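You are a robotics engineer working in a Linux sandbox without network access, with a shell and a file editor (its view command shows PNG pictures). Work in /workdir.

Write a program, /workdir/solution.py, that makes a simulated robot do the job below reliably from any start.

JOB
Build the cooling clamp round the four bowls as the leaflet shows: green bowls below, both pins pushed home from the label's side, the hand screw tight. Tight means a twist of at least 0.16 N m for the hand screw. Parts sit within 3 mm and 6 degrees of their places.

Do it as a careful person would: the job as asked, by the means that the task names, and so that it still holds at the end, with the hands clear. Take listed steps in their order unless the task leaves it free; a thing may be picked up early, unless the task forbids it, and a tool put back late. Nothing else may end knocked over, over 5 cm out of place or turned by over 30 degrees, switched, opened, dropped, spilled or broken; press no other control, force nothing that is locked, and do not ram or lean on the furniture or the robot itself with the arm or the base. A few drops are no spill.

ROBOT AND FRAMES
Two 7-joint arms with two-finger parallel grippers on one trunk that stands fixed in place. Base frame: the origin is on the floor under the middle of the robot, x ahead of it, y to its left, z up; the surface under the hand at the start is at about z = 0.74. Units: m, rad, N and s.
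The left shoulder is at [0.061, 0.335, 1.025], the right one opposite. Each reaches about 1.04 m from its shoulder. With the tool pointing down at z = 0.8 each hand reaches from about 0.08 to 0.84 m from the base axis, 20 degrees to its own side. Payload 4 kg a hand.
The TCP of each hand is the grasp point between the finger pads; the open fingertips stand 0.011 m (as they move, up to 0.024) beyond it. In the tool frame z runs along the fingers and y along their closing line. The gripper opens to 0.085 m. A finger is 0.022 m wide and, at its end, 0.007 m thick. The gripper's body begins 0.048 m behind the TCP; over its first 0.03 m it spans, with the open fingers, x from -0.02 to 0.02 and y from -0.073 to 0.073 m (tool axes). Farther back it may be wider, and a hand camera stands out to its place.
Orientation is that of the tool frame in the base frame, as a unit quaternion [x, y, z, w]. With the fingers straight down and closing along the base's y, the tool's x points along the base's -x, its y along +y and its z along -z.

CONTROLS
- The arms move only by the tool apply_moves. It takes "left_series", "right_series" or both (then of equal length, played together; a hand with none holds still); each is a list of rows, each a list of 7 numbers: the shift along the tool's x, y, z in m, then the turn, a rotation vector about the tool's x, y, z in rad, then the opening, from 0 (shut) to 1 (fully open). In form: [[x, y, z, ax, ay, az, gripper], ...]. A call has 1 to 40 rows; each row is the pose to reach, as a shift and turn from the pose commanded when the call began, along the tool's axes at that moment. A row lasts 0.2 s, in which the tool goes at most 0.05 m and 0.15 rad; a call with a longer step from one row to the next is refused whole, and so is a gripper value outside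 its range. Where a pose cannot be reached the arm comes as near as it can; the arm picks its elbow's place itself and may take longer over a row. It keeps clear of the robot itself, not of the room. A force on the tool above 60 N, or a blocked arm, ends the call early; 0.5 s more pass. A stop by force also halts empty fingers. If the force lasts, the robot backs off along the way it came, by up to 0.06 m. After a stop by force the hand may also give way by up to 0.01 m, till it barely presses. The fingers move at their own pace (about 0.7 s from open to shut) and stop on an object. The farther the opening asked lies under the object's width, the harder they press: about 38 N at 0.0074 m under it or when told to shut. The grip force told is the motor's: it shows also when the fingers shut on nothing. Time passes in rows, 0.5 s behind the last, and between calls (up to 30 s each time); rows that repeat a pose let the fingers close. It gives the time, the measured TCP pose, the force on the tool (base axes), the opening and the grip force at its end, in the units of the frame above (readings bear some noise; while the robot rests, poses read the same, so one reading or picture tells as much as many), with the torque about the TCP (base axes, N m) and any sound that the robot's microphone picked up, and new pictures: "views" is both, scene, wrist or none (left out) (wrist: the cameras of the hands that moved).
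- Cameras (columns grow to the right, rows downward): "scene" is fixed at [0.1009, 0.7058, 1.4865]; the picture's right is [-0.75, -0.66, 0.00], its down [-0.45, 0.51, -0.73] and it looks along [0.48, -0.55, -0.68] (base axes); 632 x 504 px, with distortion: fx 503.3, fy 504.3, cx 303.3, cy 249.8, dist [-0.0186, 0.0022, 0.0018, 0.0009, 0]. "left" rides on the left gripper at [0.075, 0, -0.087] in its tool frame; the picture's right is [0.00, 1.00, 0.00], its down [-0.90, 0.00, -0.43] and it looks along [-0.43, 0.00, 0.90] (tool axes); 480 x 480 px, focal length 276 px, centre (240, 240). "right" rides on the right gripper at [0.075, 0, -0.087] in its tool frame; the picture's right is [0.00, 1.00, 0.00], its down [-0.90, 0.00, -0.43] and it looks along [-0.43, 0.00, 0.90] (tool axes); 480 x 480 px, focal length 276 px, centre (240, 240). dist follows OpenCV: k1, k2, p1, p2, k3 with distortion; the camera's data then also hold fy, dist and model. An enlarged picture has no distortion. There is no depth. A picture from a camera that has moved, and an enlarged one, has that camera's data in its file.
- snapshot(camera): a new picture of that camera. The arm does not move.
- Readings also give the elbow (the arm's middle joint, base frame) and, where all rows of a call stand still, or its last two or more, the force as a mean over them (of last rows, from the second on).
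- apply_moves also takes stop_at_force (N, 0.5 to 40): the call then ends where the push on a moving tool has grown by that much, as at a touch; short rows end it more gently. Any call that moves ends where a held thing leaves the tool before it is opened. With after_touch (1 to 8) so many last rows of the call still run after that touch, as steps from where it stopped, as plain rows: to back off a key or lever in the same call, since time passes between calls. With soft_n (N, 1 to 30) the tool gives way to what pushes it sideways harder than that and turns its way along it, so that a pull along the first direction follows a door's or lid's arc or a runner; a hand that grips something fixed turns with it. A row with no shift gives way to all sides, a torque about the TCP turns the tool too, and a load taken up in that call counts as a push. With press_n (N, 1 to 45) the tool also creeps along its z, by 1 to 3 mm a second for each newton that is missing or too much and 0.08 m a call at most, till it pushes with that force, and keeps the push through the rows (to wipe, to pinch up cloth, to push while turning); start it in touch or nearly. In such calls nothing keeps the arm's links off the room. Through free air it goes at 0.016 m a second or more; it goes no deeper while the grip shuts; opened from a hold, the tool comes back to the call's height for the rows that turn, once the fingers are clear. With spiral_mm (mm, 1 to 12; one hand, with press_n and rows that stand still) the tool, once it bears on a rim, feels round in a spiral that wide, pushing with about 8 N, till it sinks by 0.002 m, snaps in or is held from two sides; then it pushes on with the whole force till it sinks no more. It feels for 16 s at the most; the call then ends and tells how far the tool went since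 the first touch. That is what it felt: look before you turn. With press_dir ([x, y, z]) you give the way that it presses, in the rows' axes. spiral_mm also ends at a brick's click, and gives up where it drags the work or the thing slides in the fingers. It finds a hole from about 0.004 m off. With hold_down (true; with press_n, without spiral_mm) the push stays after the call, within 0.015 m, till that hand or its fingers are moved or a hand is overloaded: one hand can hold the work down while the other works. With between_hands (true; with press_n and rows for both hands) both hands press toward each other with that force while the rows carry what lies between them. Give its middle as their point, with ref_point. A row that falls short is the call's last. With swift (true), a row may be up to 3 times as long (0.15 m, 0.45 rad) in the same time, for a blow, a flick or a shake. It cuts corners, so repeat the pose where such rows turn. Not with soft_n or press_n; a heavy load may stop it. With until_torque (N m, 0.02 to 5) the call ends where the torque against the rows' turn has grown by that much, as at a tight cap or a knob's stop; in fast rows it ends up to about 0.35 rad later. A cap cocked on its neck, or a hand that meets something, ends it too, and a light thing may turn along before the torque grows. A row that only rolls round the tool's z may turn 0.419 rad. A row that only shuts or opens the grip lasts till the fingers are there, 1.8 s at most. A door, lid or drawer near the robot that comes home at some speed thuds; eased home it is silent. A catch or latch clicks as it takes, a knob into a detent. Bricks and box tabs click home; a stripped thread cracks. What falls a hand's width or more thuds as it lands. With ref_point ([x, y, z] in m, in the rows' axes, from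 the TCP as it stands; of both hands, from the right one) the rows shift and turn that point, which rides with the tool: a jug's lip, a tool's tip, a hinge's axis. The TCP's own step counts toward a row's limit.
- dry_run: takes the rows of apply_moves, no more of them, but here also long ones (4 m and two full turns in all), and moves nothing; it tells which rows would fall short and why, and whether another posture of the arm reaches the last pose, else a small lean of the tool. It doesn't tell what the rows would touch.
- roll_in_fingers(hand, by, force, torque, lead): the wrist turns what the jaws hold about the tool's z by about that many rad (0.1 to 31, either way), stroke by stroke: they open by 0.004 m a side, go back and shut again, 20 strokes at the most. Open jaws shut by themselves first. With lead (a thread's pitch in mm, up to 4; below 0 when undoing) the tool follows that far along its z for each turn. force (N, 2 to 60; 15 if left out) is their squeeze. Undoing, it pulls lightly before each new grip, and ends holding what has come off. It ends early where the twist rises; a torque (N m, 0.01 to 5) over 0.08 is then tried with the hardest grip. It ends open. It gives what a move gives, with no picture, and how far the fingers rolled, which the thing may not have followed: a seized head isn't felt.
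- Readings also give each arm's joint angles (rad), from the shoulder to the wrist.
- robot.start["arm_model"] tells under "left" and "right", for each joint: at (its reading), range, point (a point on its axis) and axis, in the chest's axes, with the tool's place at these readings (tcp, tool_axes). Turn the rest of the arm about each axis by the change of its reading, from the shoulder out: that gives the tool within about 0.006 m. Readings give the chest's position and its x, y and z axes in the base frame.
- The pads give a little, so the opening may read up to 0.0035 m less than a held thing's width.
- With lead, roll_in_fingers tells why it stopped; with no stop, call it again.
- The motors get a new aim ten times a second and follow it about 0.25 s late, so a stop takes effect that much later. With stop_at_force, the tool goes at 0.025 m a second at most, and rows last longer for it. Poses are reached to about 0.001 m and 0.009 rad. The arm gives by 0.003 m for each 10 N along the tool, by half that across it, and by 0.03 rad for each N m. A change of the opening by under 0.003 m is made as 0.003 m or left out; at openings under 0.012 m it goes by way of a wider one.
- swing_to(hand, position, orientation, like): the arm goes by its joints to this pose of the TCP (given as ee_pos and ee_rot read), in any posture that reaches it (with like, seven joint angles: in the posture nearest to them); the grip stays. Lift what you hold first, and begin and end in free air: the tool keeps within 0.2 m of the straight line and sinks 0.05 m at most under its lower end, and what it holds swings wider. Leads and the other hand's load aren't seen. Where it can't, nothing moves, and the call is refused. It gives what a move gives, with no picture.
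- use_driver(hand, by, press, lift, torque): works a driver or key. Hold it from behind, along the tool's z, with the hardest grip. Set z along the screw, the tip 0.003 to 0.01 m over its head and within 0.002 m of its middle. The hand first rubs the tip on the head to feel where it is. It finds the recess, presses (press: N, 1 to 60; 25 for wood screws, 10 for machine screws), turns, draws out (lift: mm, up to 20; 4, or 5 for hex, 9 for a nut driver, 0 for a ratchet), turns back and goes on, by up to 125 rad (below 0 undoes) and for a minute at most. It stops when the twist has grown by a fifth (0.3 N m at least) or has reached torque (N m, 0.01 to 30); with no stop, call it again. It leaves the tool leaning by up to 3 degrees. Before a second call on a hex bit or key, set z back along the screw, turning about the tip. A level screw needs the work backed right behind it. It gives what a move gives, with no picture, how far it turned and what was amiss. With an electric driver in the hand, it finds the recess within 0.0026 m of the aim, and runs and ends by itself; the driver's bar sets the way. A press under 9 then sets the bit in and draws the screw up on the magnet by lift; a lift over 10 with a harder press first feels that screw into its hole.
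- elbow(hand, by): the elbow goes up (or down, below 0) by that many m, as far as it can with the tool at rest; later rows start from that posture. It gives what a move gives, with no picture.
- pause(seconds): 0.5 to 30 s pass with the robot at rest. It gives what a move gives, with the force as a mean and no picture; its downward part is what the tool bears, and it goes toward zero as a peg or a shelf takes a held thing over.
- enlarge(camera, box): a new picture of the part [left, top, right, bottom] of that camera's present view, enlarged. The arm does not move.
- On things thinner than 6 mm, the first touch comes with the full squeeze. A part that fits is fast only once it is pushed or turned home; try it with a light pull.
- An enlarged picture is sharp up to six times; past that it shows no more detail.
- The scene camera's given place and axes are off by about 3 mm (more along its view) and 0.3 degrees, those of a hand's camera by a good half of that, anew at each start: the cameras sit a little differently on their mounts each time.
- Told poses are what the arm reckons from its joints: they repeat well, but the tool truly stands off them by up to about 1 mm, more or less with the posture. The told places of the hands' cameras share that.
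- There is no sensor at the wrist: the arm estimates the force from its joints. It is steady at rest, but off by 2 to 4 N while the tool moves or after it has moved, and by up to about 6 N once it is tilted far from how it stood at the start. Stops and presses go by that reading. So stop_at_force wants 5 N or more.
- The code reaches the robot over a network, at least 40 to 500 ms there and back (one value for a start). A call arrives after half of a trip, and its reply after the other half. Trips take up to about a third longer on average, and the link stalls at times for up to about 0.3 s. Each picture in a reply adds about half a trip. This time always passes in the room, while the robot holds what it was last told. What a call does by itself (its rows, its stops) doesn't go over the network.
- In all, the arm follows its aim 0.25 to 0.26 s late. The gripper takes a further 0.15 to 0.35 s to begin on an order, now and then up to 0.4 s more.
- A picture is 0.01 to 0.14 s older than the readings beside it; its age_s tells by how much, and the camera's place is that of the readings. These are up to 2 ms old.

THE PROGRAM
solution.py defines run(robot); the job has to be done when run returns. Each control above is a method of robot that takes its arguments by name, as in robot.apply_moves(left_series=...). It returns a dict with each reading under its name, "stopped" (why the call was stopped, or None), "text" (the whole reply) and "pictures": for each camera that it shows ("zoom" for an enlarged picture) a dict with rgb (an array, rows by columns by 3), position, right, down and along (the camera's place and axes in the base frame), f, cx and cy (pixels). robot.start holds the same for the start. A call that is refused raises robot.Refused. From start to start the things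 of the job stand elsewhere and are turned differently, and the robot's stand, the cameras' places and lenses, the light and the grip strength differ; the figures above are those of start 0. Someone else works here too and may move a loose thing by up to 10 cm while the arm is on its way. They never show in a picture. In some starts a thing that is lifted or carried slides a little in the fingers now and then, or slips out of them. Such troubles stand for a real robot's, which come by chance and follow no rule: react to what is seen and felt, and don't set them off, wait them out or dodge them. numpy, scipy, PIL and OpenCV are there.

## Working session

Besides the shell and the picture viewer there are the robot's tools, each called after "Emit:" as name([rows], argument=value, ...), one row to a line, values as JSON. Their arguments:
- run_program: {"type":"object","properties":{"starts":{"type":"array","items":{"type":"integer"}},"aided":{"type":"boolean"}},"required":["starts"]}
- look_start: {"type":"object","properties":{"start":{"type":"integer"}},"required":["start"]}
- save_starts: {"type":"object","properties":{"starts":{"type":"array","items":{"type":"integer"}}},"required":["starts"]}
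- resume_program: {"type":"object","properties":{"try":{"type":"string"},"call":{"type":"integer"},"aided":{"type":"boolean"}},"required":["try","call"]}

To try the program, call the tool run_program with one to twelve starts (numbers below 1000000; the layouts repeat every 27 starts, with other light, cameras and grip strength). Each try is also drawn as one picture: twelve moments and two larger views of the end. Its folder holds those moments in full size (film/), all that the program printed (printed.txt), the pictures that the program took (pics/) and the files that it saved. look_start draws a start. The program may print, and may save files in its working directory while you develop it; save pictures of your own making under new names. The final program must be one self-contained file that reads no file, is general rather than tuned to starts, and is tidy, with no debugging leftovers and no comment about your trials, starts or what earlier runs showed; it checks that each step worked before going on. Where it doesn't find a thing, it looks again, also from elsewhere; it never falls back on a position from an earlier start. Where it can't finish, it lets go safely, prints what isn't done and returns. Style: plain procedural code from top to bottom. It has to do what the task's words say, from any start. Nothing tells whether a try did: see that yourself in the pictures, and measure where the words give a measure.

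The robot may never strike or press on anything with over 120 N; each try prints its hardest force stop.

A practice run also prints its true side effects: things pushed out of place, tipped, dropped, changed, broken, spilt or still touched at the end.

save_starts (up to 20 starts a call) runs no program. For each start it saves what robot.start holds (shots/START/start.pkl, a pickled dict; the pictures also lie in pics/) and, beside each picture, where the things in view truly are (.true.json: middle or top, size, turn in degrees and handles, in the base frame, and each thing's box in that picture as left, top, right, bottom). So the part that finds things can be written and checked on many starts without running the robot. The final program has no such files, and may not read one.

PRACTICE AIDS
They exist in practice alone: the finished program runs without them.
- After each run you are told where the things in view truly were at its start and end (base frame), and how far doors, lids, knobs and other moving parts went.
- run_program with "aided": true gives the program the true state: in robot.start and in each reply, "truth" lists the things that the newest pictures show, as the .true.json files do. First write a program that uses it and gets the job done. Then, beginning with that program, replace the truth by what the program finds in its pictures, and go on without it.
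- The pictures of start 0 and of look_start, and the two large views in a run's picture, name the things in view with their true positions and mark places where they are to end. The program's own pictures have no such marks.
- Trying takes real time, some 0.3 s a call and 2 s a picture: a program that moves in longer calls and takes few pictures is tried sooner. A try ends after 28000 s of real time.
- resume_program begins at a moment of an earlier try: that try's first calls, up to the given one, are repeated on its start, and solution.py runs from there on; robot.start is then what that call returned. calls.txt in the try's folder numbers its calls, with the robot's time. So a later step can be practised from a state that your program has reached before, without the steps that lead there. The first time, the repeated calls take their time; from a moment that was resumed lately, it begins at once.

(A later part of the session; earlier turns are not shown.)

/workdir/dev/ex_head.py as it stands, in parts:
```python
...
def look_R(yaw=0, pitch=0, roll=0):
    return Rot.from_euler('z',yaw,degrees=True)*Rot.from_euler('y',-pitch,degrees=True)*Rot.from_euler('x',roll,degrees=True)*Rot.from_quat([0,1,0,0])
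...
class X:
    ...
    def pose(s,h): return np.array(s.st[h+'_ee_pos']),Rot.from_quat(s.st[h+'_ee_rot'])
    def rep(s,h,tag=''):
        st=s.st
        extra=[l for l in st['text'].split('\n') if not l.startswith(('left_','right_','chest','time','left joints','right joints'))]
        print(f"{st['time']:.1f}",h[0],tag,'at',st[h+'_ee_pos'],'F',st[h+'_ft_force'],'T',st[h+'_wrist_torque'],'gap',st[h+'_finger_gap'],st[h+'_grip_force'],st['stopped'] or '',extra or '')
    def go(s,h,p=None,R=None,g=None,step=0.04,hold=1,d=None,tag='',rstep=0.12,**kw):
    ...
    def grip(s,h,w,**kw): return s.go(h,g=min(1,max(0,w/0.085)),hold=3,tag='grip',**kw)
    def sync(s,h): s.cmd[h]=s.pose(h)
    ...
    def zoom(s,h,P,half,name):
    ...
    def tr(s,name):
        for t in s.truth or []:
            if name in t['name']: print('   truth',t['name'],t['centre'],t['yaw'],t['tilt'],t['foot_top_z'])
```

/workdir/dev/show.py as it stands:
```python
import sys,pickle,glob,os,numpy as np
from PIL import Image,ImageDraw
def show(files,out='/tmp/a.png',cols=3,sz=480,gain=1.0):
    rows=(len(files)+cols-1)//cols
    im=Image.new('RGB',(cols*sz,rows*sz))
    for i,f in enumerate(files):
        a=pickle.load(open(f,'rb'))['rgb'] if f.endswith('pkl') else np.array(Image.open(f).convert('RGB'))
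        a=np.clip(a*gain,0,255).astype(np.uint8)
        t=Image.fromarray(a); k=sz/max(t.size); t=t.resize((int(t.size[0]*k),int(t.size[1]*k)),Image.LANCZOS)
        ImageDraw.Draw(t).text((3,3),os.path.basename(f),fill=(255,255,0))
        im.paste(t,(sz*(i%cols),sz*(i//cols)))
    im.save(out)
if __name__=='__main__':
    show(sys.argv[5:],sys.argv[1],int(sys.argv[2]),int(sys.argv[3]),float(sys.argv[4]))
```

```bash
cd /workdir/runs/011_start0; cat printed.txt | sed -e 's/ T \[[^]]*\]//' -e 's/stopped in row \([0-9]*\)[^[]*\[/STOP\1 [/' -e 's/"stopped in row[^"]*"//'| cut -c1-300 | head -48; python3 ../../dev/show.py /tmp/a.png 4 380 1.3 0*.pkl; tail -4 calls.txt
```

```text
389.6 r  err [-0.2  0.2 -0.2] [-11.   3.   2.] at [0.4815, -0.2198, 0.9312] F [-0.7, 3.0, -0.8] gap 0.0336 0.0  
391.9 r  err [ 0.   0.2 -0.5] [4. 1. 1.] at [0.4817, -0.2198, 0.8209] F [-1.6, 2.1, -0.3] gap 0.0336 0.0  
394.2 r  err [ 0.2  0.2 -0.1] [4. 1. 1.] at [0.4819, -0.2198, 0.7813] F [-2.1, 2.8, 1.0] gap 0.0336 0.0  
396.6 r grip err [0.3 0.2 0.2] [ 4. -1. -1.] at [0.482, -0.2198, 0.7816] F [-2.1, 2.9, 1.2] gap 0.0129 37.9  
398.7 r  err [ 0.6  1.1 -0.3] [ 4. -1. -1.] at [0.4823, -0.2189, 0.8011] F [-1.2, 4.4, -0.7] gap 0.0129 37.3  
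401.6 r  err [ 0.4 -0.2 -0.4] [ 4. -1. -1.] at [0.4421, -0.2202, 0.881] F [-1.9, 1.6, -2.2] gap 0.0129 37.9  
   truth locking pin [0.519, -0.155, 0.767] -90.0 0 [0.761, 0.773]
   truth locking pin [0.479, -0.221, 0.866] -90.0 0 [0.86, 0.873]
404.2 r  err [ 0.1  0.2 -0.1] [ 4. -1.  1.] at [0.4428, -0.0723, 0.8768] F [-1.5, 2.0, 0.9] gap 0.0129 37.6  
406.2 r  err [ 0.3 -0.1  0.1] [ 4. -1.  1.] at [0.463, -0.0726, 0.877] F [-0.8, 2.6, 0.0] gap 0.0129 37.8  
   truth locking pin [0.519, -0.155, 0.767] -90.0 0 [0.761, 0.773]
   truth locking pin [0.5, -0.073, 0.862] -90.0 0 [0.856, 0.869]
408.6 r  err [-42.3   0.2  -0.4] [5. 1. 3.] at [0.4704, -0.0723, 0.8765] F [1.5, 3.5, -0.5] gap 0.0129 37.8 STOP5 []
   truth locking pin [0.519, -0.155, 0.767] -90.0 0 [0.761, 0.773]
   truth locking pin [0.508, -0.073, 0.862] -90.0 0 [0.855, 0.868]
   truth clamp base [0.545, 0.03, 0.815] -90.0 0 [0.752, 0.878]
410.9 r  err [-40.5   0.7  -0.5] [-2. -2. -2.] at [0.4722, -0.0718, 0.8764] F [-0.2, 1.3, 0.2] gap 0.0129 37.7 STOP4 []
   truth locking pin [0.519, -0.155, 0.767] -90.0 0 [0.761, 0.773]
   truth locking pin [0.51, -0.072, 0.862] -90.0 0 [0.855, 0.868]
   truth clamp base [0.545, 0.03, 0.815] -90.0 0 [0.752, 0.878]
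413.3 r  err [-37.4   0.5  -0.3] [-2.  4.  2.] at [0.4753, -0.072, 0.8766] F [1.4, -0.4, -1.7] gap 0.0129 37.8 STOP5 []
   truth locking pin [0.519, -0.155, 0.767] -90.0 0 [0.761, 0.773]
   truth locking pin [0.513, -0.072, 0.862] -90.0 0 [0.856, 0.868]
   truth clamp base [0.545, 0.03, 0.815] -90.0 0 [0.752, 0.878]
415.9 r pull err [ 0.8  0.1 -0.2] [ 7. -4. -5.] at [0.4751, -0.0719, 0.8764] F [6.1, 4.0, -3.7] gap 0.0129 38.5  
418.5 r grip err [ 0.7  0.1 -0.2] [ 9. -6. -2.] at [0.475, -0.0719, 0.8764] F [0.1, 2.1, -1.0] gap 0.0305 0.1  
420.6 r  err [-1.4 -0.2  0.2] [ 3. -4. -3.] at [0.4529, -0.0722, 0.9568] F [-2.0, 1.6, -0.8] gap 0.0305 0.0  
   truth locking pin [0.519, -0.155, 0.767] -90.0 0 [0.761, 0.773]
   truth locking pin [0.512, -0.072, 0.862] -90.0 0 [0.855, 0.868]
   truth yoke bar [0.546, 0.029, 0.851] -90.0 0 [0.844, 0.858]
423.2 r  err [-0.4 -0.2  0.6] [ 4. -1. -1.] at [0.4813, -0.1552, 0.932] F [-1.7, 1.7, -0.3] gap 0.0344 0.0  
425.2 r  err [ 0.  -0.8 -0.6] [-1. -3. -4.] at [0.4817, -0.1558, 0.8208] F [-1.7, 2.1, 0.3] gap 0.0344 0.1  
427.5 r  err [ 0.  -0.3 -0.2] [-1. -3. -4.] at [0.4817, -0.1553, 0.7812] F [-2.1, 0.6, -1.4] gap 0.0344 0.0  
429.6 r grip err [-0.1  0.2 -0.3] [ 0. -3. -2.] at [0.4816, -0.1548, 0.7811] F [0.5, 3.0, -1.7] gap 0.0129 38.0  
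431.7 r  err [ 0.1 -0.7 -0.9] [-1. -3. -4.] at [0.4818, -0.1557, 0.8005] F [-1.1, 1.5, 0.4] gap 0.0129 38.0  
434.6 r  err [-0.2 -0.6 -0.7] [-7.  3. -4.] at [0.4415, -0.1556, 0.8807] F [-1.3, 2.3, -1.8] gap 0.0129 37.7  
   truth locking pin [0.479, -0.156, 0.867] -90.0 2 [0.86, 0.873]
   truth locking pin [0.512, -0.072, 0.862] -90.0 0 [0.855, 0.868]
438.2 r  err [-0.4 -0.7 -2. ] [-4. -1.  1.] at [0.4423, 0.1318, 0.8749] F [0.2, 1.4, -1.9] gap 0.0129 38.0  
440.1 r  err [ 0.1 -0.7 -1. ] [-4. -3. -1.] at [0.4628, 0.1318, 0.8759] F [-1.4, 0.1, 0.7] gap 0.0129 37.3  
   truth locking pin [0.501, 0.131, 0.861] -90.0 1 [0.854, 0.868]
   truth locking pin [0.514, -0.061, 0.86] -114.0 5 [0.851, 0.869]
442.5 r  err [-43.6  -0.3  -1.8] [-3. -1.  3.] at [0.4691, 0.1322, 0.8751] F [0.1, 3.4, -1.9] gap 0.0129 37.6 STOP5 []
   truth locking pin [0.507, 0.132, 0.861] -90.0 1 [0.854, 0.868]
   truth locking pin [0.514, -0.061, 0.861] -114.0 3 [0.853, 0.869]
   truth clamp base [0.545, 0.03, 0.815] -90.0 0 [0.752, 0.878]
444.8 r  err [-42.2   0.2  -1.8] [-4.  4.  1.] at [0.4705, 0.1327, 0.8751] F [0.8, 3.2, -2.1] gap 0.0129 37.4 STOP4 []
   truth locking pin [0.509, 0.132, 0.861] -90.0 1 [0.854, 0.868]
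206 449.9 s apply_moves
207 452.0 s apply_moves
208 454.0 s apply_moves
209 454.4 s enlarge
```

View /tmp/a.png

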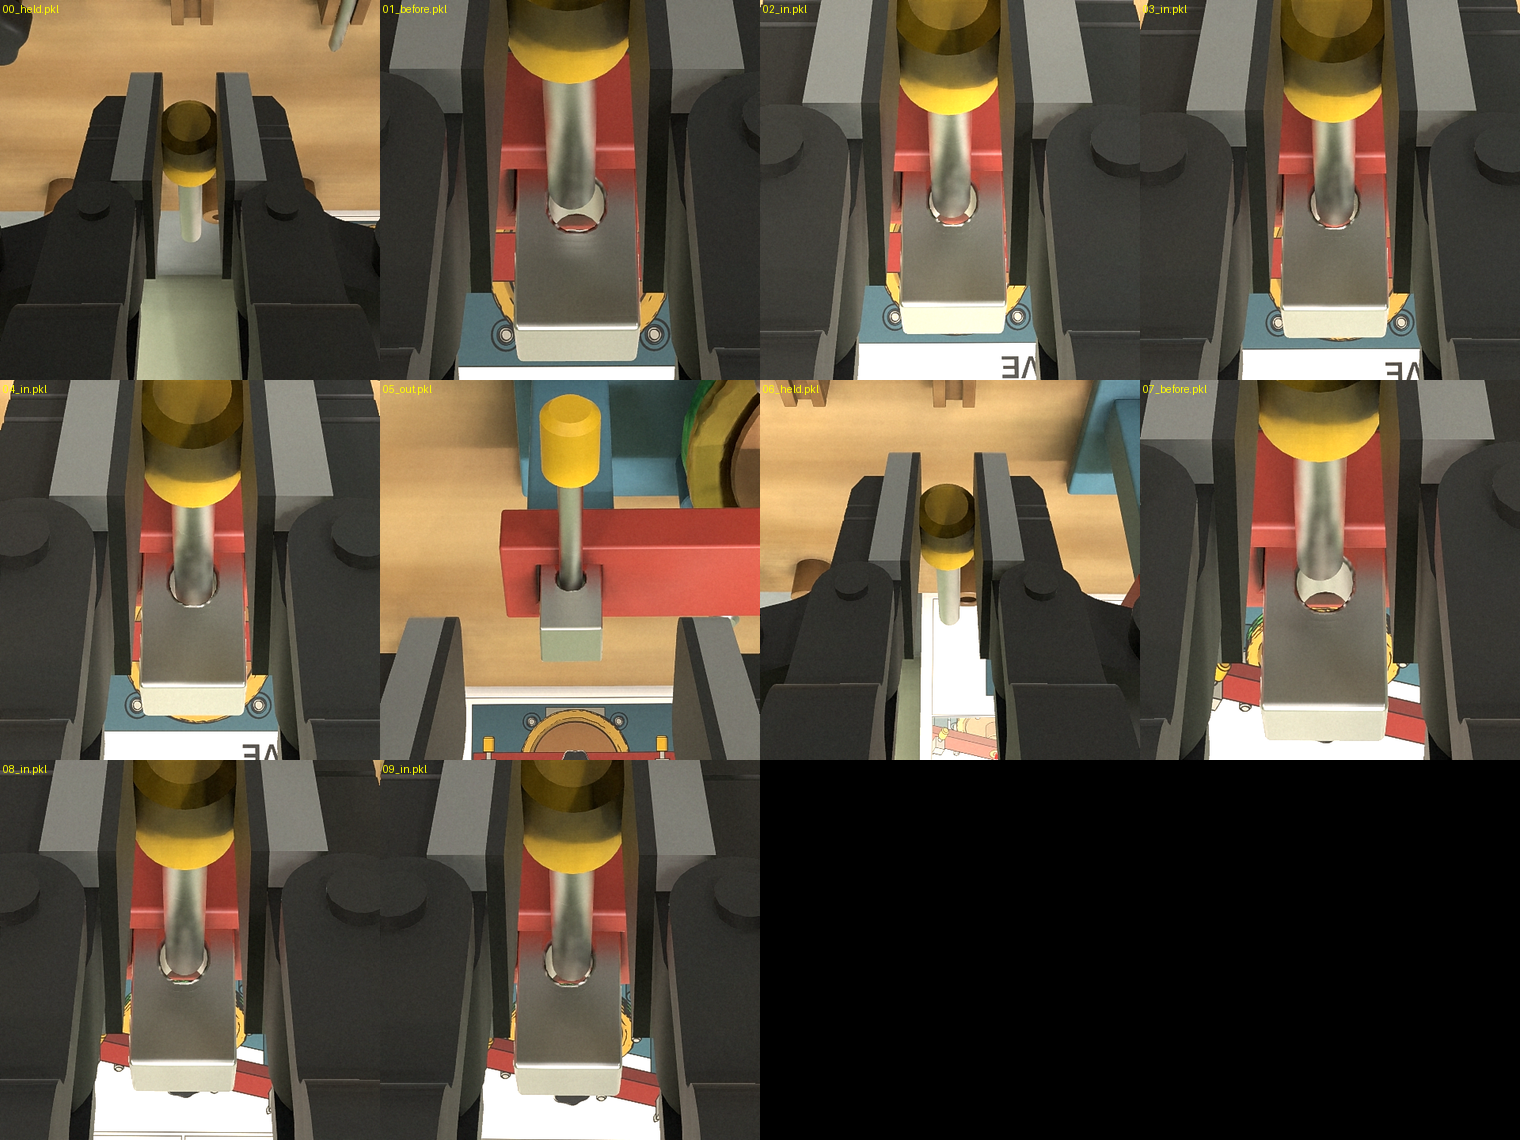

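```bash
cd /workdir; cat dev/ex_head.py - > solution.py <<'E'
def run(robot):
    x=X(robot); y0=0.03
    C=np.array([0.545,y0,0])
    park={'left':[0.5,0.38,1.03],'right':[0.5,-0.4,1.03]}
    R=look_R(0,25); z=R.apply([0,0,1])
    for i,(yp,side,h,o) in enumerate([(y0-0.25,-1,'right','left'),(y0-0.185,1,'left','right')]):
        H=np.array([0.503,yp,0.767])
        off=np.array([-0.0115,0,-0.0067])-z*0.0233
        x.go(h,H+off+[0,0,0.2],R,g=0.4,hold=3);x.sync(h)
        x.go(h,H+off+[0,0,0.04],R,hold=2)
        x.go(h,H+off,R,step=0.01,hold=2)
        x.grip(h,0)
        x.go(h,d=[0,0,0.02],step=0.005)
        x.go(h,d=[-0.04,0,0.14],step=0.01)
        if x.st[h+'_finger_gap']<0.005: return
        T=np.array([0.537-0.05-0.003,y0+side*0.1025,0.862])
        x.go(h,T+off+[-0.02,0,0.06],hold=2)
        x.go(h,T+off,hold=3,step=0.02)
        Ro=look_R(-90*side,-30); zo=Ro.apply([0,0,1])
        p=C+[0,0,0.844+0.008]-zo*0.021
        x.go(o,p+[0,-0.05*side,0.10],Ro,g=0.6,hold=3);x.sync(o)
        x.go(o,p+[0,0,0.03],Ro,hold=2)
        x.go(o,p,Ro,step=0.01,hold=2)
        x.grip(o,0)
        x.go(o,press_n=20,press_dir=[0,0,-1],hold=5,hold_down=True,tag='hold')
        x.zoom(h,T+[0.05,0,0],0.02,'before');x.tr('pin')
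        x.zoom('scene',C+[0,0,0.95],0.25,'scene')
        for k in range(6):
            x.go(h,d=[0.009,0,0],step=0.0015,hold=0,stop_at_force=30)
            print('   other',x.st[o+'_ee_pos'],x.st[o+'_ft_force'])
            if x.st['stopped']: break
        x.zoom(h,T+[0.05,0,0],0.03,'in');x.tr('pin');x.tr('base')
        x.go(h,T+off+[0.06,0,0],step=0.002,stop_at_force=30,hold=0)
        x.zoom(h,T+[0.05,0,0],0.03,'in');x.tr('pin');x.tr('base')
        x.grip(h,0.03)
        x.go(h,d=[-0.02,0,0.08],hold=3);x.sync(h)
        x.grip(o,0.05)
        x.go(o,d=[0,0,0.1],hold=3);x.sync(o)
        x.zoom(h,T+[0.05,0,0],0.05,'out');x.tr('pin');x.tr('yoke')
        x.go(h,park[h],look_R(),hold=3);x.sync(h)
        x.go(o,park[o],look_R(),hold=3);x.sync(o)
    h='right'
    R=look_R(0,0)
    S=np.array([0.505,y0-0.33,0.784+0.021])
    x.go(h,S+[0,0,0.15],R,g=0.7,hold=3);x.sync(h)
    x.go(h,S+[0,0,0.04],R,hold=2)
    x.go(h,S,R,step=0.01,hold=2)
    x.grip(h,0)
    x.go(h,d=[0,0,0.04],step=0.01)
    x.go(h,d=[0,0,0.11],step=0.01)
    x.zoom(h,x.pose(h)[0]+[0,0,-0.025],0.04,'held');x.tr('screw')
    x.go(h,C+[0,0,0.95],hold=2)
    x.go(h,C+[0,0,0.858+0.049+0.004],hold=3)
    x.zoom(h,C+[0,0,0.865],0.03,'above');x.tr('screw')
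    x.go(h,d=[0,0,-0.03],step=0.002,stop_at_force=6,hold=0)
    x.zoom(h,C+[0,0,0.865],0.03,'on');x.tr('screw')
E
```

```text
(no output)
```

Emit:
resume_program(try="009_start0", call=169, aided=true)

```text
start 0: the program ran to its end; ended at 547 s after 74 calls; force stops 0; side effects: clamp screw is still touched; picture: runs/012_start0/film.png
truly, at the start (base frame, m): guide rod middle [0.735, -0.145, 0.789], turned -90.0 degrees; guide rod middle [0.735, -0.2, 0.789], turned -90.0 degrees; guide rod middle [0.735, -0.255, 0.789], turned -90.0 degrees; guide rod middle [0.735, -0.31, 0.789], turned -90.0 degrees; green foil bowl middle [0.733, 0.433, 0.769], turned -118.0 degrees; green foil bowl middle [0.486, 0.25, 0.769], turned 102.0 degrees; gold foil bowl middle [0.702, 0.247, 0.769], turned -90.0 degrees; gold foil bowl middle [0.504, 0.447, 0.769], turned 123.0 degrees; wooden former middle [0.625, -0.22, 0.78], turned -90.0 degrees; yoke bar middle [0.71, 0.03, 0.759], turned -90.0 degrees; locking pin middle [0.519, -0.155, 0.767], turned -90.0 degrees; locking pin middle [0.519, -0.22, 0.767], turned -90.0 degrees; hand screw middle [0.505, -0.3, 0.777], turned 90.0 degrees; clamp base middle [0.545, 0.03, 0.815], turned -90.0 degrees; clamp parts board middle [0.62, 0.03, 0.759], turned -90.0 degrees
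truly, at the end (base frame, m): guide rod middle [0.603, 0.081, 0.799], turned -89.0 degrees; guide rod middle [0.5, 0.082, 0.799], turned -90.0 degrees; guide rod middle [0.499, -0.021, 0.799], turned -90.0 degrees; green foil bowl middle [0.55, 0.03, 0.783], turned -124.0 degrees; green foil bowl middle [0.55, 0.03, 0.779], turned 59.0 degrees; gold foil bowl middle [0.55, 0.03, 0.788], turned -85.0 degrees; gold foil bowl middle [0.55, 0.03, 0.793], turned -157.0 degrees; wooden former middle [0.548, 0.029, 0.808], turned -90.0 degrees; yoke bar middle [0.551, 0.03, 0.851], turned -91.0 degrees; locking pin middle [0.552, 0.132, 0.862], turned -91.0 degrees; locking pin middle [0.55, -0.072, 0.862], turned -91.0 degrees; hand screw middle [0.546, 0.03, 0.879], turned 91.0 degrees; clamp base middle [0.551, 0.03, 0.815], turned -90.0 degrees; clamp parts board middle [0.621, 0.03, 0.759], turned -90.0 degrees; cooling clamp leaflet middle [0.89, 0.03, 0.873], turned -90.0 degrees
, 0.1328, 0.9581] F [0.3, 0.2, -1.6] T [-0.13, -0.06, -0.14] gap 0.0297 0.1  
514.6 r grip err [ -1.    0.2 -18.8] [ -8.  16. -10.] at [0.5459, 0.0191, 0.8515] F [0.0, -0.8, -3.1] T [0.41, 0.27, 0.01] gap 0.0496 0.0  
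516.8 r  err [-0.6  0.9  0.1] [0. 0. 0.] at [0.5453, 0.02, 0.9516] F [-1.6, 0.2, -1.6] T [0.13, 0.1, -0.29] gap 0.0496 0.1  
   truth locking pin [0.552, 0.132, 0.862] -91.0 1 [0.855, 0.869]
   truth locking pin [0.55, -0.072, 0.862] -91.0 2 [0.855, 0.87]
   truth yoke bar [0.551, 0.03, 0.851] -91.0 0 [0.844, 0.858]
520.2 l  err [0.4 0.1 0.2] [ 0.  4. -2.] at [0.5004, 0.3801, 1.0302] F [0.6, 0.3, -2.3] T [-0.11, 0.13, -0.05] gap 0.0297 0.0  
524.5 r  err [ 1.2 -0.7  0.5] [ 0. -6.  2.] at [0.5012, -0.4007, 1.0305] F [-0.8, 0.5, -1.4] T [-0.02, 0.04, 0.01] gap 0.0496 0.0  
526.8 r  err [-1.1  0.7 -0.6] [-2. -2.  0.] at [0.5039, -0.2993, 0.9544] F [-0.8, 0.2, -0.5] T [0.02, -0.01, -0.08] gap 0.0596 0.1  
528.6 r  err [-0.4  0.5  0.4] [-2.  4. -2.] at [0.5046, -0.2995, 0.8454] F [-0.8, -0.3, -0.2] T [0.02, -0.01, -0.05] gap 0.0596 0.1  
530.9 r  err [-0.3  0.   0.7] [-2.  4. -2.] at [0.5047, -0.3, 0.8057] F [-2.4, 1.2, -2.0] T [-0.11, -0.32, 0.06] gap 0.0596 0.1  
533.2 r grip err [-0.2 -0.1  1. ] [-2.  2. -2.] at [0.5048, -0.3001, 0.806] F [-2.2, 1.3, -2.0] T [-0.12, -0.3, 0.06] gap 0.04 37.6  
535.2 r  err [0.3 0.  0.7] [-2.  2. -2.] at [0.5053, -0.3, 0.8457] F [-0.6, 0.2, -1.8] T [0.08, -0.03, -0.03] gap 0.04 37.7  
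538.5 r  err [ 0.6 -0.4  0.5] [-2.  2. -2.] at [0.5056, -0.3004, 0.9555] F [-1.5, 1.4, -0.7] T [-0.1, -0.11, -0.22] gap 0.04 37.1  
   truth hand screw [0.506, -0.301, 0.926] 90.0 0 [0.905, 0.948]
542.2 r  err [ 0.1 -0.3  0.2] [ 0.  2. -2.] at [0.5451, 0.0297, 0.9502] F [-0.5, -0.7, -0.9] T [0.17, 0.0, -0.09] gap 0.0395 36.5  
543.8 r  err [ 0.  -0.3  0.3] [ 0.  4. -2.] at [0.545, 0.0297, 0.9113] F [-1.6, -0.6, -0.3] T [0.07, -0.14, -0.05] gap 0.0395 37.1  
   truth hand screw [0.546, 0.03, 0.883] 91.0 3 [0.861, 0.906]
546.6 r  err [-0.2 -0.2 26.5] [-2.  4. -2.] at [0.5448, 0.0298, 0.9075] F [-1.2, 1.3, 0.2] T [-0.21, -0.03, -0.05] gap 0.0395 36.5 stopped in row 7 (right hand): the force on the tool changed by as much as was asked; the commanded pose now lies on the row's line, as far along as the tool got ["stopped in row 7 (right hand): the force on the tool changed by as much as was asked; the commanded pose now lies on the row's line, as far along as the tool got"]
   truth hand screw [0.546, 0.03, 0.879] 91.0 3 [0.857, 0.902]
```

```bash
cd /workdir/runs/012_start0; cat printed.txt | sed -e 's/ T \[[^]]*\]//' -e 's/stopped in row \([0-9]*\)[^[]*\[/STOP\1 [/' -e 's/"stopped in row[^"]*"//'| cut -c1-250 | awk 'NR>8' | head -75; python3 ../../dev/show.py /tmp/a.png 5 360 1.3 0*.pkl 1*.pkl; tail -4 calls.txt
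```

```text
411.4 l  err [ 1.3  0.9 -0.1] [ 4. -7.  0.] at [0.5463, 0.0914, 0.9701] F [3.0, 0.1, -1.4] gap 0.0512 0.1  
413.3 l  err [-0.6 -0.4  0.1] [-2.  2.  1.] at [0.5444, 0.0401, 0.9003] F [1.0, -0.5, -1.9] gap 0.0512 0.1  
415.4 l  err [-0.2 -0.2  0.1] [-2.  2.  1.] at [0.5448, 0.0403, 0.8703] F [1.8, 0.1, -1.6] gap 0.0512 0.1  
417.6 l grip err [ 0.  -0.2  0.4] [-2.  2.  1.] at [0.545, 0.0403, 0.8706] F [2.8, 0.3, -1.2] gap 0.0319 37.6  
419.7 l hold err [ 0.1 -0.1  0.2] [-9.  0.  1.] at [0.5451, 0.0404, 0.8704] F [-2.9, 6.0, 21.0] gap 0.0319 38.0  
   truth locking pin [0.519, -0.155, 0.767] -90.0 0 [0.761, 0.773]
   truth locking pin [0.5, -0.073, 0.862] -90.0 0 [0.855, 0.869]
423.3 r  err [-1.9  0.1 -0.5] [0. 1. 8.] at [0.4698, -0.0724, 0.8759] F [-6.4, 2.8, -0.1] gap 0.0129 37.8  
   other [0.5451, 0.0403, 0.8703] [-2.4, 5.8, 20.6]
425.6 r  err [-6.1  0.4  0.3] [-1.  3.  6.] at [0.4746, -0.0721, 0.8767] F [-14.9, 2.0, 1.9] gap 0.0129 37.8  
   other [0.5452, 0.0402, 0.8702] [-2.4, 5.2, 19.5]
427.9 r  err [-5.9  0.4  0.2] [-2.  5. 10.] at [0.4838, -0.0721, 0.8766] F [-14.4, 2.1, 0.9] gap 0.0129 37.5  
   other [0.5453, 0.0401, 0.8701] [-1.5, 5.5, 20.3]
430.2 r  err [-6.3  0.3 -0.4] [-4.  5.  7.] at [0.4924, -0.0722, 0.876] F [-14.3, -0.3, 0.7] gap 0.0129 37.8  
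   other [0.5466, 0.0405, 0.8681] [-0.5, 5.0, 19.8]
432.3 r  err [-5.7  0.3 -0.5] [-2.  5. 10.] at [0.502, -0.0722, 0.8759] F [-14.0, 1.4, 3.1] gap 0.0129 38.0  
   other [0.5467, 0.0405, 0.8681] [-0.3, 4.8, 19.8]
434.5 r  err [-6.5  0.2 -0.2] [-4.  7.  9.] at [0.5102, -0.0723, 0.8762] F [-15.4, 0.2, 1.9] gap 0.0129 37.3  
   other [0.5468, 0.0404, 0.868] [-0.1, 5.2, 20.6]
   truth locking pin [0.519, -0.155, 0.767] -90.0 0 [0.761, 0.773]
   truth locking pin [0.547, -0.073, 0.862] -90.0 1 [0.855, 0.869]
   truth clamp base [0.546, 0.029, 0.815] -89.0 0 [0.752, 0.878]
437.0 r  err [-10.    0.   -0.1] [-5. 13. 11.] at [0.5127, -0.0725, 0.8763] F [-20.4, 0.8, 3.9] gap 0.0129 38.1  
   truth locking pin [0.519, -0.155, 0.767] -90.0 0 [0.761, 0.773]
   truth locking pin [0.55, -0.073, 0.862] -89.0 1 [0.855, 0.869]
   truth clamp base [0.547, 0.029, 0.815] -89.0 0 [0.752, 0.878]
440.7 r grip err [-9.9  0.   0.2] [-4. 11.  9.] at [0.5128, -0.0725, 0.8766] F [-1.1, 3.7, -1.0] gap 0.0305 0.1  
442.8 r  err [-0.2  0.4  0.1] [-1. -1.  4.] at [0.5025, -0.0721, 0.9565] F [-2.2, 2.3, -1.1] gap 0.0305 0.1  
444.9 l grip err [ -0.2  -0.7 -16.5] [ 9.  0. -0.] at [0.5449, 0.0397, 0.8539] F [1.4, -0.2, -1.3] gap 0.0496 0.0  
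447.0 l  err [0.1 0.5 0.5] [0. 0. 0.] at [0.545, 0.0402, 0.9544] F [1.8, -0.4, -3.3] gap 0.0496 0.1  
   truth locking pin [0.519, -0.155, 0.767] -90.0 0 [0.761, 0.773]
   truth locking pin [0.55, -0.073, 0.862] -89.0 1 [0.855, 0.869]
   truth yoke bar [0.548, 0.029, 0.851] -89.0 0 [0.844, 0.858]
450.9 r  err [-0.8 -1.   0. ] [ 0. -2. -2.] at [0.4992, -0.401, 1.03] F [-0.2, -0.2, -2.2] gap 0.0305 0.0  
455.2 l  err [-0.4  0.7 -1.2] [ 2.  0. -4.] at [0.4996, 0.3807, 1.0288] F [0.6, -0.4, -2.6] gap 0.0496 0.0  
459.5 l  err [ 2.3 -1.3  2. ] [-7. -1.  5.] at [0.484, -0.1563, 0.9834] F [2.1, -0.7, -2.0] gap 0.0336 0.1  
461.8 l  err [-0.8  1.3  0.8] [ 0.  3. -2.] at [0.4809, -0.1537, 0.8222] F [0.5, 0.1, -3.3] gap 0.0336 0.0  
464.1 l  err [-0.5  0.8  0.6] [ 0.  3. -2.] at [0.4812, -0.1542, 0.782] F [2.3, 0.7, -2.7] gap 0.0336 0.1  
466.4 l grip err [-0.4  0.7  0.7] [ 0.  3. -2.] at [0.4813, -0.1543, 0.7821] F [2.7, -0.1, -2.5] gap 0.0129 38.0  
468.4 l  err [-0.9  1.4  0.9] [ 0.  3. -2.] at [0.4808, -0.1536, 0.8023] F [1.9, -0.1, -2.5] gap 0.0129 38.9  
472.6 l  err [0.3 0.3 1.3] [ 0.  3. -2.] at [0.442, -0.1547, 0.9427] F [1.1, -2.2, -0.9] gap 0.0129 37.6  
475.5 l  err [0.  0.8 2.1] [ 0.  3. -2.] at [0.4427, 0.1333, 0.9385] F [2.1, 0.3, -1.2] gap 0.0129 37.8  
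477.8 l  err [-0.3  0.6  1.5] [ 0.  3. -2.] at [0.4624, 0.1331, 0.8779] F [1.6, -0.5, -2.3] gap 0.0129 38.0  
482.1 r  err [ 0.2  0.1 -0.2] [-0.  5.  1.] at [0.5452, -0.0304, 0.97] F [-1.2, -0.1, -2.1] gap 0.0515 0.0  
483.9 r  err [ 0.6  0.  -0.3] [-0. -3.  2.] at [0.5456, 0.0195, 0.8999] F [-0.6, -0.5, -0.8] gap 0.0515 0.1  
486.0 r  err [ 0.3 -0.1 -0.4] [-0. -3.  2.] at [0.5453, 0.0194, 0.8698] F [-0.8, -0.2, -1.2] gap 0.0515 0.1  
488.4 r grip err [ 1.9 -0.6  0.2] [  3. -10.   5.] at [0.5469, 0.0189, 0.8704] F [2.6, 0.0, -2.6] gap 0.0325 37.3  
490.5 r hold err [ 1.9 -0.6  0.1] [  9. -17.   7.] at [0.5469, 0.0189, 0.8703] F [-3.5, -5.7, 19.1] gap 0.0319 37.9  
   truth locking pin [0.5, 0.133, 0.863] -91.0 0 [0.857, 0.87]
   truth locking pin [0.55, -0.073, 0.862] -89.0 1 [0.855, 0.869]
493.8 l  err [-2.4 -0.1  1.7] [-0.  7. -8.] at [0.4693, 0.1324, 0.8781] F [-4.2, -2.4, -2.6] gap 0.0129 37.7  
   other [0.5473, 0.0192, 0.8701] [-2.6, -4.1, 17.5]
496.1 l  err [-6.7 -0.3  1.1] [  2.  15. -10.] at [0.474, 0.1322, 0.8775] F [-14.1, -0.7, -1.3] gap 0.0129 37.8  
   other [0.5479, 0.0193, 0.87] [-1.6, -5.0, 20.3]
498.4 l  err [-6.7  0.1  1. ] [ 2. 13. -8.] at [0.483, 0.1326, 0.8774] F [-13.9, -2.9, 2.7] gap 0.0129 38.3  
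   other [0.5487, 0.0202, 0.8682] [1.3, -3.2, 17.6]
500.8 l  err [-7.  -0.3  1.2] [ 2. 17. -8.] at [0.4917, 0.1322, 0.8776] F [-14.1, -1.3, 0.1] gap 0.0129 37.5  
   other [0.5488, 0.0202, 0.8681] [0.9, -4.1, 19.0]
502.9 l  err [-7.2 -0.4  1.1] [ 2. 17. -8.] at [0.5005, 0.1321, 0.8775] F [-13.6, -0.3, 0.2] gap 0.0129 37.6  
   other [0.5489, 0.0203, 0.8681] [0.9, -3.9, 19.0]
505.2 l  err [-7.2 -0.2  0.9] [ 2. 17. -8.] at [0.5095, 0.1323, 0.8773] F [-12.6, 0.3, -2.1] gap 0.0129 38.0  
   other [0.549, 0.0203, 0.8681] [1.1, -3.6, 19.1]
   truth locking pin [0.548, 0.132, 0.862] -91.0 0 [0.856, 0.869]
   truth locking pin [0.55, -0.072, 0.862] -90.0 0 [0.856, 0.869]
   truth clamp base [0.549, 0.03, 0.815] -90.0 0 [0.752, 0.878]
507.4 l  err [-8.5  0.   1.3] [ 4. 19. -9.] at [0.5142, 0.1325, 0.8777] F [-17.0, 0.6, 0.2] gap 0.0129 38.1  
   truth locking pin [0.552, 0.132, 0.862] -91.0 1 [0.855, 0.869]
   truth locking pin [0.55, -0.072, 0.862] -90.0 0 [0.856, 0.869]
   truth clamp base [0.551, 0.03, 0.815] -90.0 0 [0.752, 0.878]
510.4 l grip err [-8.7  0.   1.5] [ 4. 19. -7.] at [0.514, 0.1325, 0.8779] F [1.2, -0.3, -2.0] gap 0.0297 0.2  
512.5 l  err [-0.1  0.3  1.7] [ 2.  1. -2.] at [0.5026, 0.1328, 0.9581] F [0.3, 0.2, -1.6] gap 0.0297 0.1  
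514.6 r grip err [ -1.    0.2 -18.8] [ -8.  16. -10.] at [0.5459, 0.0191, 0.8515] F [0.0, -0.8, -3.1] gap 0.0496 0.0  
516.8 r  err [-0.6  0.9  0.1] [0. 0. 0.] at [0.5453, 0.02, 0.9516] F [-1.6, 0.2, -1.6] gap 0.0496 0.1  
   truth locking pin [0.552, 0.132, 0.862] -91.0 1 [0.855, 0.869]
   truth locking pin [0.55, -0.072, 0.862] -91.0 2 [0.855, 0.87]
240 543.8 s apply_moves
241 544.2 s enlarge
242 546.6 s apply_moves
243 547.0 s enlarge
```

View /tmp/a.png

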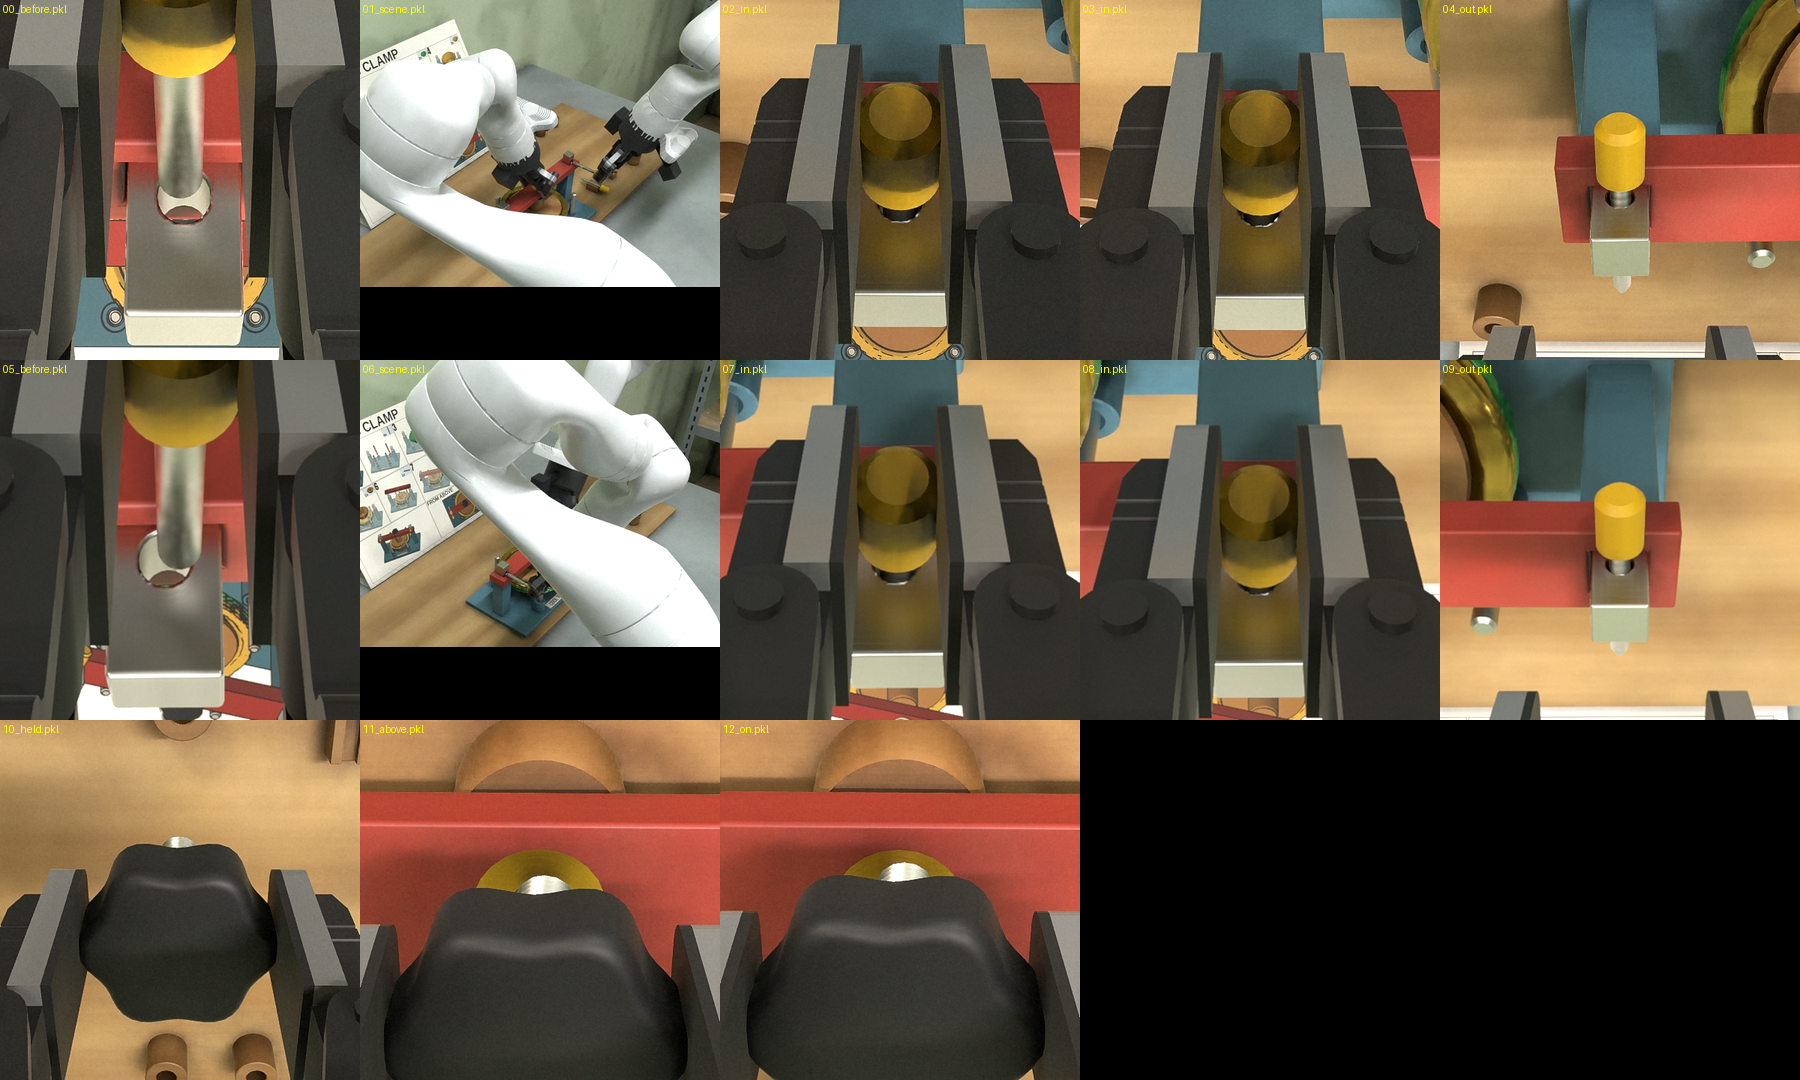

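```bash
cd /workdir; cat dev/ex_head.py - > solution.py <<'E'
def run(robot):
    x=X(robot); y0=0.03; h='right'
    C=np.array([0.551,y0,0])
    x.go(h,d=[0.0045,0.0003,0],hold=3)
    x.zoom(h,C+[0,0,0.865],0.03,'above');x.tr('screw');x.tr('yoke')
    x.go(h,d=[0,0,-0.03],step=0.002,stop_at_force=6,hold=0)
    x.zoom(h,C+[0,0,0.865],0.03,'on');x.tr('screw')
    print(x.st['text'])
    for k in range(3):
        x.st=robot.roll_in_fingers(hand=h,by=6.28,force=15,lead=2.0);x.rep(h,'roll');x.sync(h);print(x.st['right_joint angles'],x.st['right_ee_rot'])
        x.zoom(h,C+[0,0,0.875],0.04,'rolled');x.tr('screw')
    print(x.st.keys())
E
```

```text
(no output)
```

Emit:
resume_program(try="012_start0", call=240, aided=true)

```text
start 0: the program ran to its end; ended at 644 s after 10 calls; force stops 0; side effects: none; picture: runs/013_start0/film.png
truly, at the start (base frame, m): guide rod middle [0.735, -0.145, 0.789], turned -90.0 degrees; guide rod middle [0.735, -0.2, 0.789], turned -90.0 degrees; guide rod middle [0.735, -0.255, 0.789], turned -90.0 degrees; guide rod middle [0.735, -0.31, 0.789], turned -90.0 degrees; green foil bowl middle [0.733, 0.433, 0.769], turned -118.0 degrees; green foil bowl middle [0.486, 0.25, 0.769], turned 102.0 degrees; gold foil bowl middle [0.702, 0.247, 0.769], turned -90.0 degrees; gold foil bowl middle [0.504, 0.447, 0.769], turned 123.0 degrees; wooden former middle [0.625, -0.22, 0.78], turned -90.0 degrees; yoke bar middle [0.71, 0.03, 0.759], turned -90.0 degrees; locking pin middle [0.519, -0.155, 0.767], turned -90.0 degrees; locking pin middle [0.519, -0.22, 0.767], turned -90.0 degrees; hand screw middle [0.505, -0.3, 0.777], turned 90.0 degrees; clamp base middle [0.545, 0.03, 0.815], turned -90.0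 degrees; clamp parts board middle [0.62, 0.03, 0.759], turned -90.0 degrees
truly, at the end (base frame, m): guide rod middle [0.603, 0.081, 0.799], turned -89.0 degrees; guide rod middle [0.602, -0.022, 0.799], turned -91.0 degrees; guide rod middle [0.5, 0.082, 0.799], turned -90.0 degrees; guide rod middle [0.499, -0.021, 0.799], turned -90.0 degrees; green foil bowl middle [0.55, 0.03, 0.783], turned -124.0 degrees; green foil bowl middle [0.55, 0.03, 0.779], turned 59.0 degrees; gold foil bowl middle [0.55, 0.03, 0.788], turned -86.0 degrees; gold foil bowl middle [0.55, 0.03, 0.793], turned -157.0 degrees; wooden former middle [0.548, 0.029, 0.808], turned -90.0 degrees; yoke bar middle [0.551, 0.029, 0.851], turned -91.0 degrees; locking pin middle [0.552, 0.132, 0.862], turned -91.0 degrees; locking pin middle [0.55, -0.072, 0.862], turned -91.0 degrees; hand screw middle [0.551, 0.029, 0.862], turned 91.0 degrees; clamp base middle [0.551, 0.03, 0.815], turned -90.0 degrees; clamp parts board middle [0.621, 0.03, 0.759], turned -90.0 degrees; cooling clamp leaflet middle [0.89, 0.03, 0.873], turned -90.0 degrees
ne, as far along as the tool got ["stopped in row 12 (right hand): the force on the tool changed by as much as was asked; the commanded pose now lies on the row's line, as far along as the tool got"]
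   truth hand screw [0.551, 0.03, 0.866] 90.0 0 [0.845, 0.887]
time: 549.4
left_ee_pos: [0.5002, 0.3803, 1.03]
left_ee_rot: [0.001, 1.0, 0.0, -0.002]
left_ft_force: [1.0, 1.7, -0.4]
left_wrist_torque: [-0.21, 0.19, -0.03]
left_finger_gap: 0.0297
left_grip_force: 0.2
left_joint angles: [-0.85, 0.901, -1.663, 1.464, 0.904, 1.712, 2.447]
left_elbow: [0.266, 0.5828, 1.291]
right_ee_pos: [0.5494, 0.0303, 0.8952]
right_ee_rot: [0.001, 1.0, -0.002, -0.001]
right_ft_force: [0.2, 1.3, -0.7]
right_wrist_torque: [-0.2, 0.0, 0.06]
right_finger_gap: 0.04
right_grip_force: 36.9
right_joint angles: [0.321, 0.958, -0.775, 1.051, 0.628, 1.351, 2.147]
right_elbow: [0.386, -0.2289, 1.2707]
right joints allow a turn about the tool's z of: [5.934, -1.047]
chest position: [-0.0001, 0.0, 1.0248]
chest axes: [[1.0, 0.0, 0.0], [0.0, 1.0, 0.0], [0.0, 0.0, 1.0]]
stopped in row 12 (right hand): the force on the tool changed by as much as was asked; the commanded pose now lies on the row's line, as far along as the tool got
573.6 r roll at [0.5499, 0.0306, 0.8936] F [0.9, 0.1, -1.4] T [0.04, 0.19, -0.09] gap 0.058 0.0  ['fingers rolled: 6.283', 'strokes: 3']
[0.611, 0.84, -0.044, 1.068, 0.03, 1.239, -0.654] [1.0, -0.003, -0.003, -0.001]
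   truth hand screw [0.551, 0.03, 0.865] 90.0 0 [0.843, 0.886]
608.6 r roll at [0.551, 0.0299, 0.8927] F [-0.8, 2.2, -2.5] T [-0.27, 0.1, 0.02] gap 0.058 0.1  ['fingers rolled: 6.283', 'strokes: 4']
[0.614, 0.841, -0.026, 1.066, 0.01, 1.239, -0.637] [1.0, -0.001, -0.004, -0.003]
   truth hand screw [0.551, 0.03, 0.863] 90.0 0 [0.842, 0.884]
643.6 r roll at [0.5514, 0.0296, 0.8915] F [0.9, 1.5, -1.5] T [-0.11, 0.19, -0.06] gap 0.058 0.0  ['fingers rolled: 6.283', 'strokes: 4']
[0.614, 0.84, -0.019, 1.072, 0.0, 1.232, -0.625] [1.0, 0.001, -0.004, -0.005]
   truth hand screw [0.551, 0.029, 0.862] 91.0 0 [0.84, 0.883]
dict_keys(['stopped', 'text', 'time', 'left_ee_pos', 'left_ee_rot', 'left_ft_force', 'left_mean force', 'left_wrist_torque', 'left_finger_gap', 'left_grip_force', 'left_joint angles', 'left_elbow', 'right_ee_pos', 'right_ee_rot', 'right_ft_force', 'right_mean force', 'right_wrist_torque', 'right_finger_gap', 'right_grip_force', 'right_joint angles', 'right_elbow', 'chest position', 'chest axes', 'fingers rolled', 'strokes', 'truth', 'pictures'])
```

```bash
cd /workdir/runs/013_start0; cat printed.txt | sed -e 's/stopped in row \([0-9]*\)[^[]*\[/STOP\1 [/' -e 's/"stopped in row[^"]*"//'| cut -c1-350 | head -45; python3 ../../dev/show.py /tmp/a.png 5 360 1.3 0*.pkl; tail -4 calls.txt
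```

```text
545.5 r  err [-0.1 -0.4  0.3] [0. 0. 0.] at [0.5497, 0.0297, 0.9115] F [-0.5, 0.9, -0.8] T [-0.15, -0.1, -0.13] gap 0.04 37.1  
   truth hand screw [0.551, 0.029, 0.882] 90.0 0 [0.861, 0.904]
   truth yoke bar [0.551, 0.03, 0.851] -91.0 0 [0.844, 0.858]
549.4 r  err [-0.4  0.2 14. ] [-4. -2.  0.] at [0.5494, 0.0303, 0.8952] F [0.2, 1.3, -0.7] T [-0.2, 0.0, 0.06] gap 0.04 36.9 STOP12 []
   truth hand screw [0.551, 0.03, 0.866] 90.0 0 [0.845, 0.887]
time: 549.4
left_ee_pos: [0.5002, 0.3803, 1.03]
left_ee_rot: [0.001, 1.0, 0.0, -0.002]
left_ft_force: [1.0, 1.7, -0.4]
left_wrist_torque: [-0.21, 0.19, -0.03]
left_finger_gap: 0.0297
left_grip_force: 0.2
left_joint angles: [-0.85, 0.901, -1.663, 1.464, 0.904, 1.712, 2.447]
left_elbow: [0.266, 0.5828, 1.291]
right_ee_pos: [0.5494, 0.0303, 0.8952]
right_ee_rot: [0.001, 1.0, -0.002, -0.001]
right_ft_force: [0.2, 1.3, -0.7]
right_wrist_torque: [-0.2, 0.0, 0.06]
right_finger_gap: 0.04
right_grip_force: 36.9
right_joint angles: [0.321, 0.958, -0.775, 1.051, 0.628, 1.351, 2.147]
right_elbow: [0.386, -0.2289, 1.2707]
right joints allow a turn about the tool's z of: [5.934, -1.047]
chest position: [-0.0001, 0.0, 1.0248]
chest axes: [[1.0, 0.0, 0.0], [0.0, 1.0, 0.0], [0.0, 0.0, 1.0]]
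stopped in row 12 (right hand): the force on the tool changed by as much as was asked; the commanded pose now lies on the row's line, as far along as the tool got
573.6 r roll at [0.5499, 0.0306, 0.8936] F [0.9, 0.1, -1.4] T [0.04, 0.19, -0.09] gap 0.058 0.0  ['fingers rolled: 6.283', 'strokes: 3']
[0.611, 0.84, -0.044, 1.068, 0.03, 1.239, -0.654] [1.0, -0.003, -0.003, -0.001]
   truth hand screw [0.551, 0.03, 0.865] 90.0 0 [0.843, 0.886]
608.6 r roll at [0.551, 0.0299, 0.8927] F [-0.8, 2.2, -2.5] T [-0.27, 0.1, 0.02] gap 0.058 0.1  ['fingers rolled: 6.283', 'strokes: 4']
[0.614, 0.841, -0.026, 1.066, 0.01, 1.239, -0.637] [1.0, -0.001, -0.004, -0.003]
   truth hand screw [0.551, 0.03, 0.863] 90.0 0 [0.842, 0.884]
643.6 r roll at [0.5514, 0.0296, 0.8915] F [0.9, 1.5, -1.5] T [-0.11, 0.19, -0.06] gap 0.058 0.0  ['fingers rolled: 6.283', 'strokes: 4']
[0.614, 0.84, -0.019, 1.072, 0.0, 1.232, -0.625] [1.0, 0.001, -0.004, -0.005]
   truth hand screw [0.551, 0.029, 0.862] 91.0 0 [0.84, 0.883]
dict_keys(['stopped', 'text', 'time', 'left_ee_pos', 'left_ee_rot', 'left_ft_force', 'left_mean force', 'left_wrist_torque', 'left_finger_gap', 'left_grip_force', 'left_joint angles', 'left_elbow', 'right_ee_pos', 'right_ee_rot', 'right_ft_force', 'right_mean force', 'right_wrist_torque', 'right_finger_gap', 'right_grip_force', 'right_joint angles'
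247 608.6 s roll_in_fingers
248 609.0 s enlarge
249 643.6 s roll_in_fingers
250 643.9 s enlarge
```

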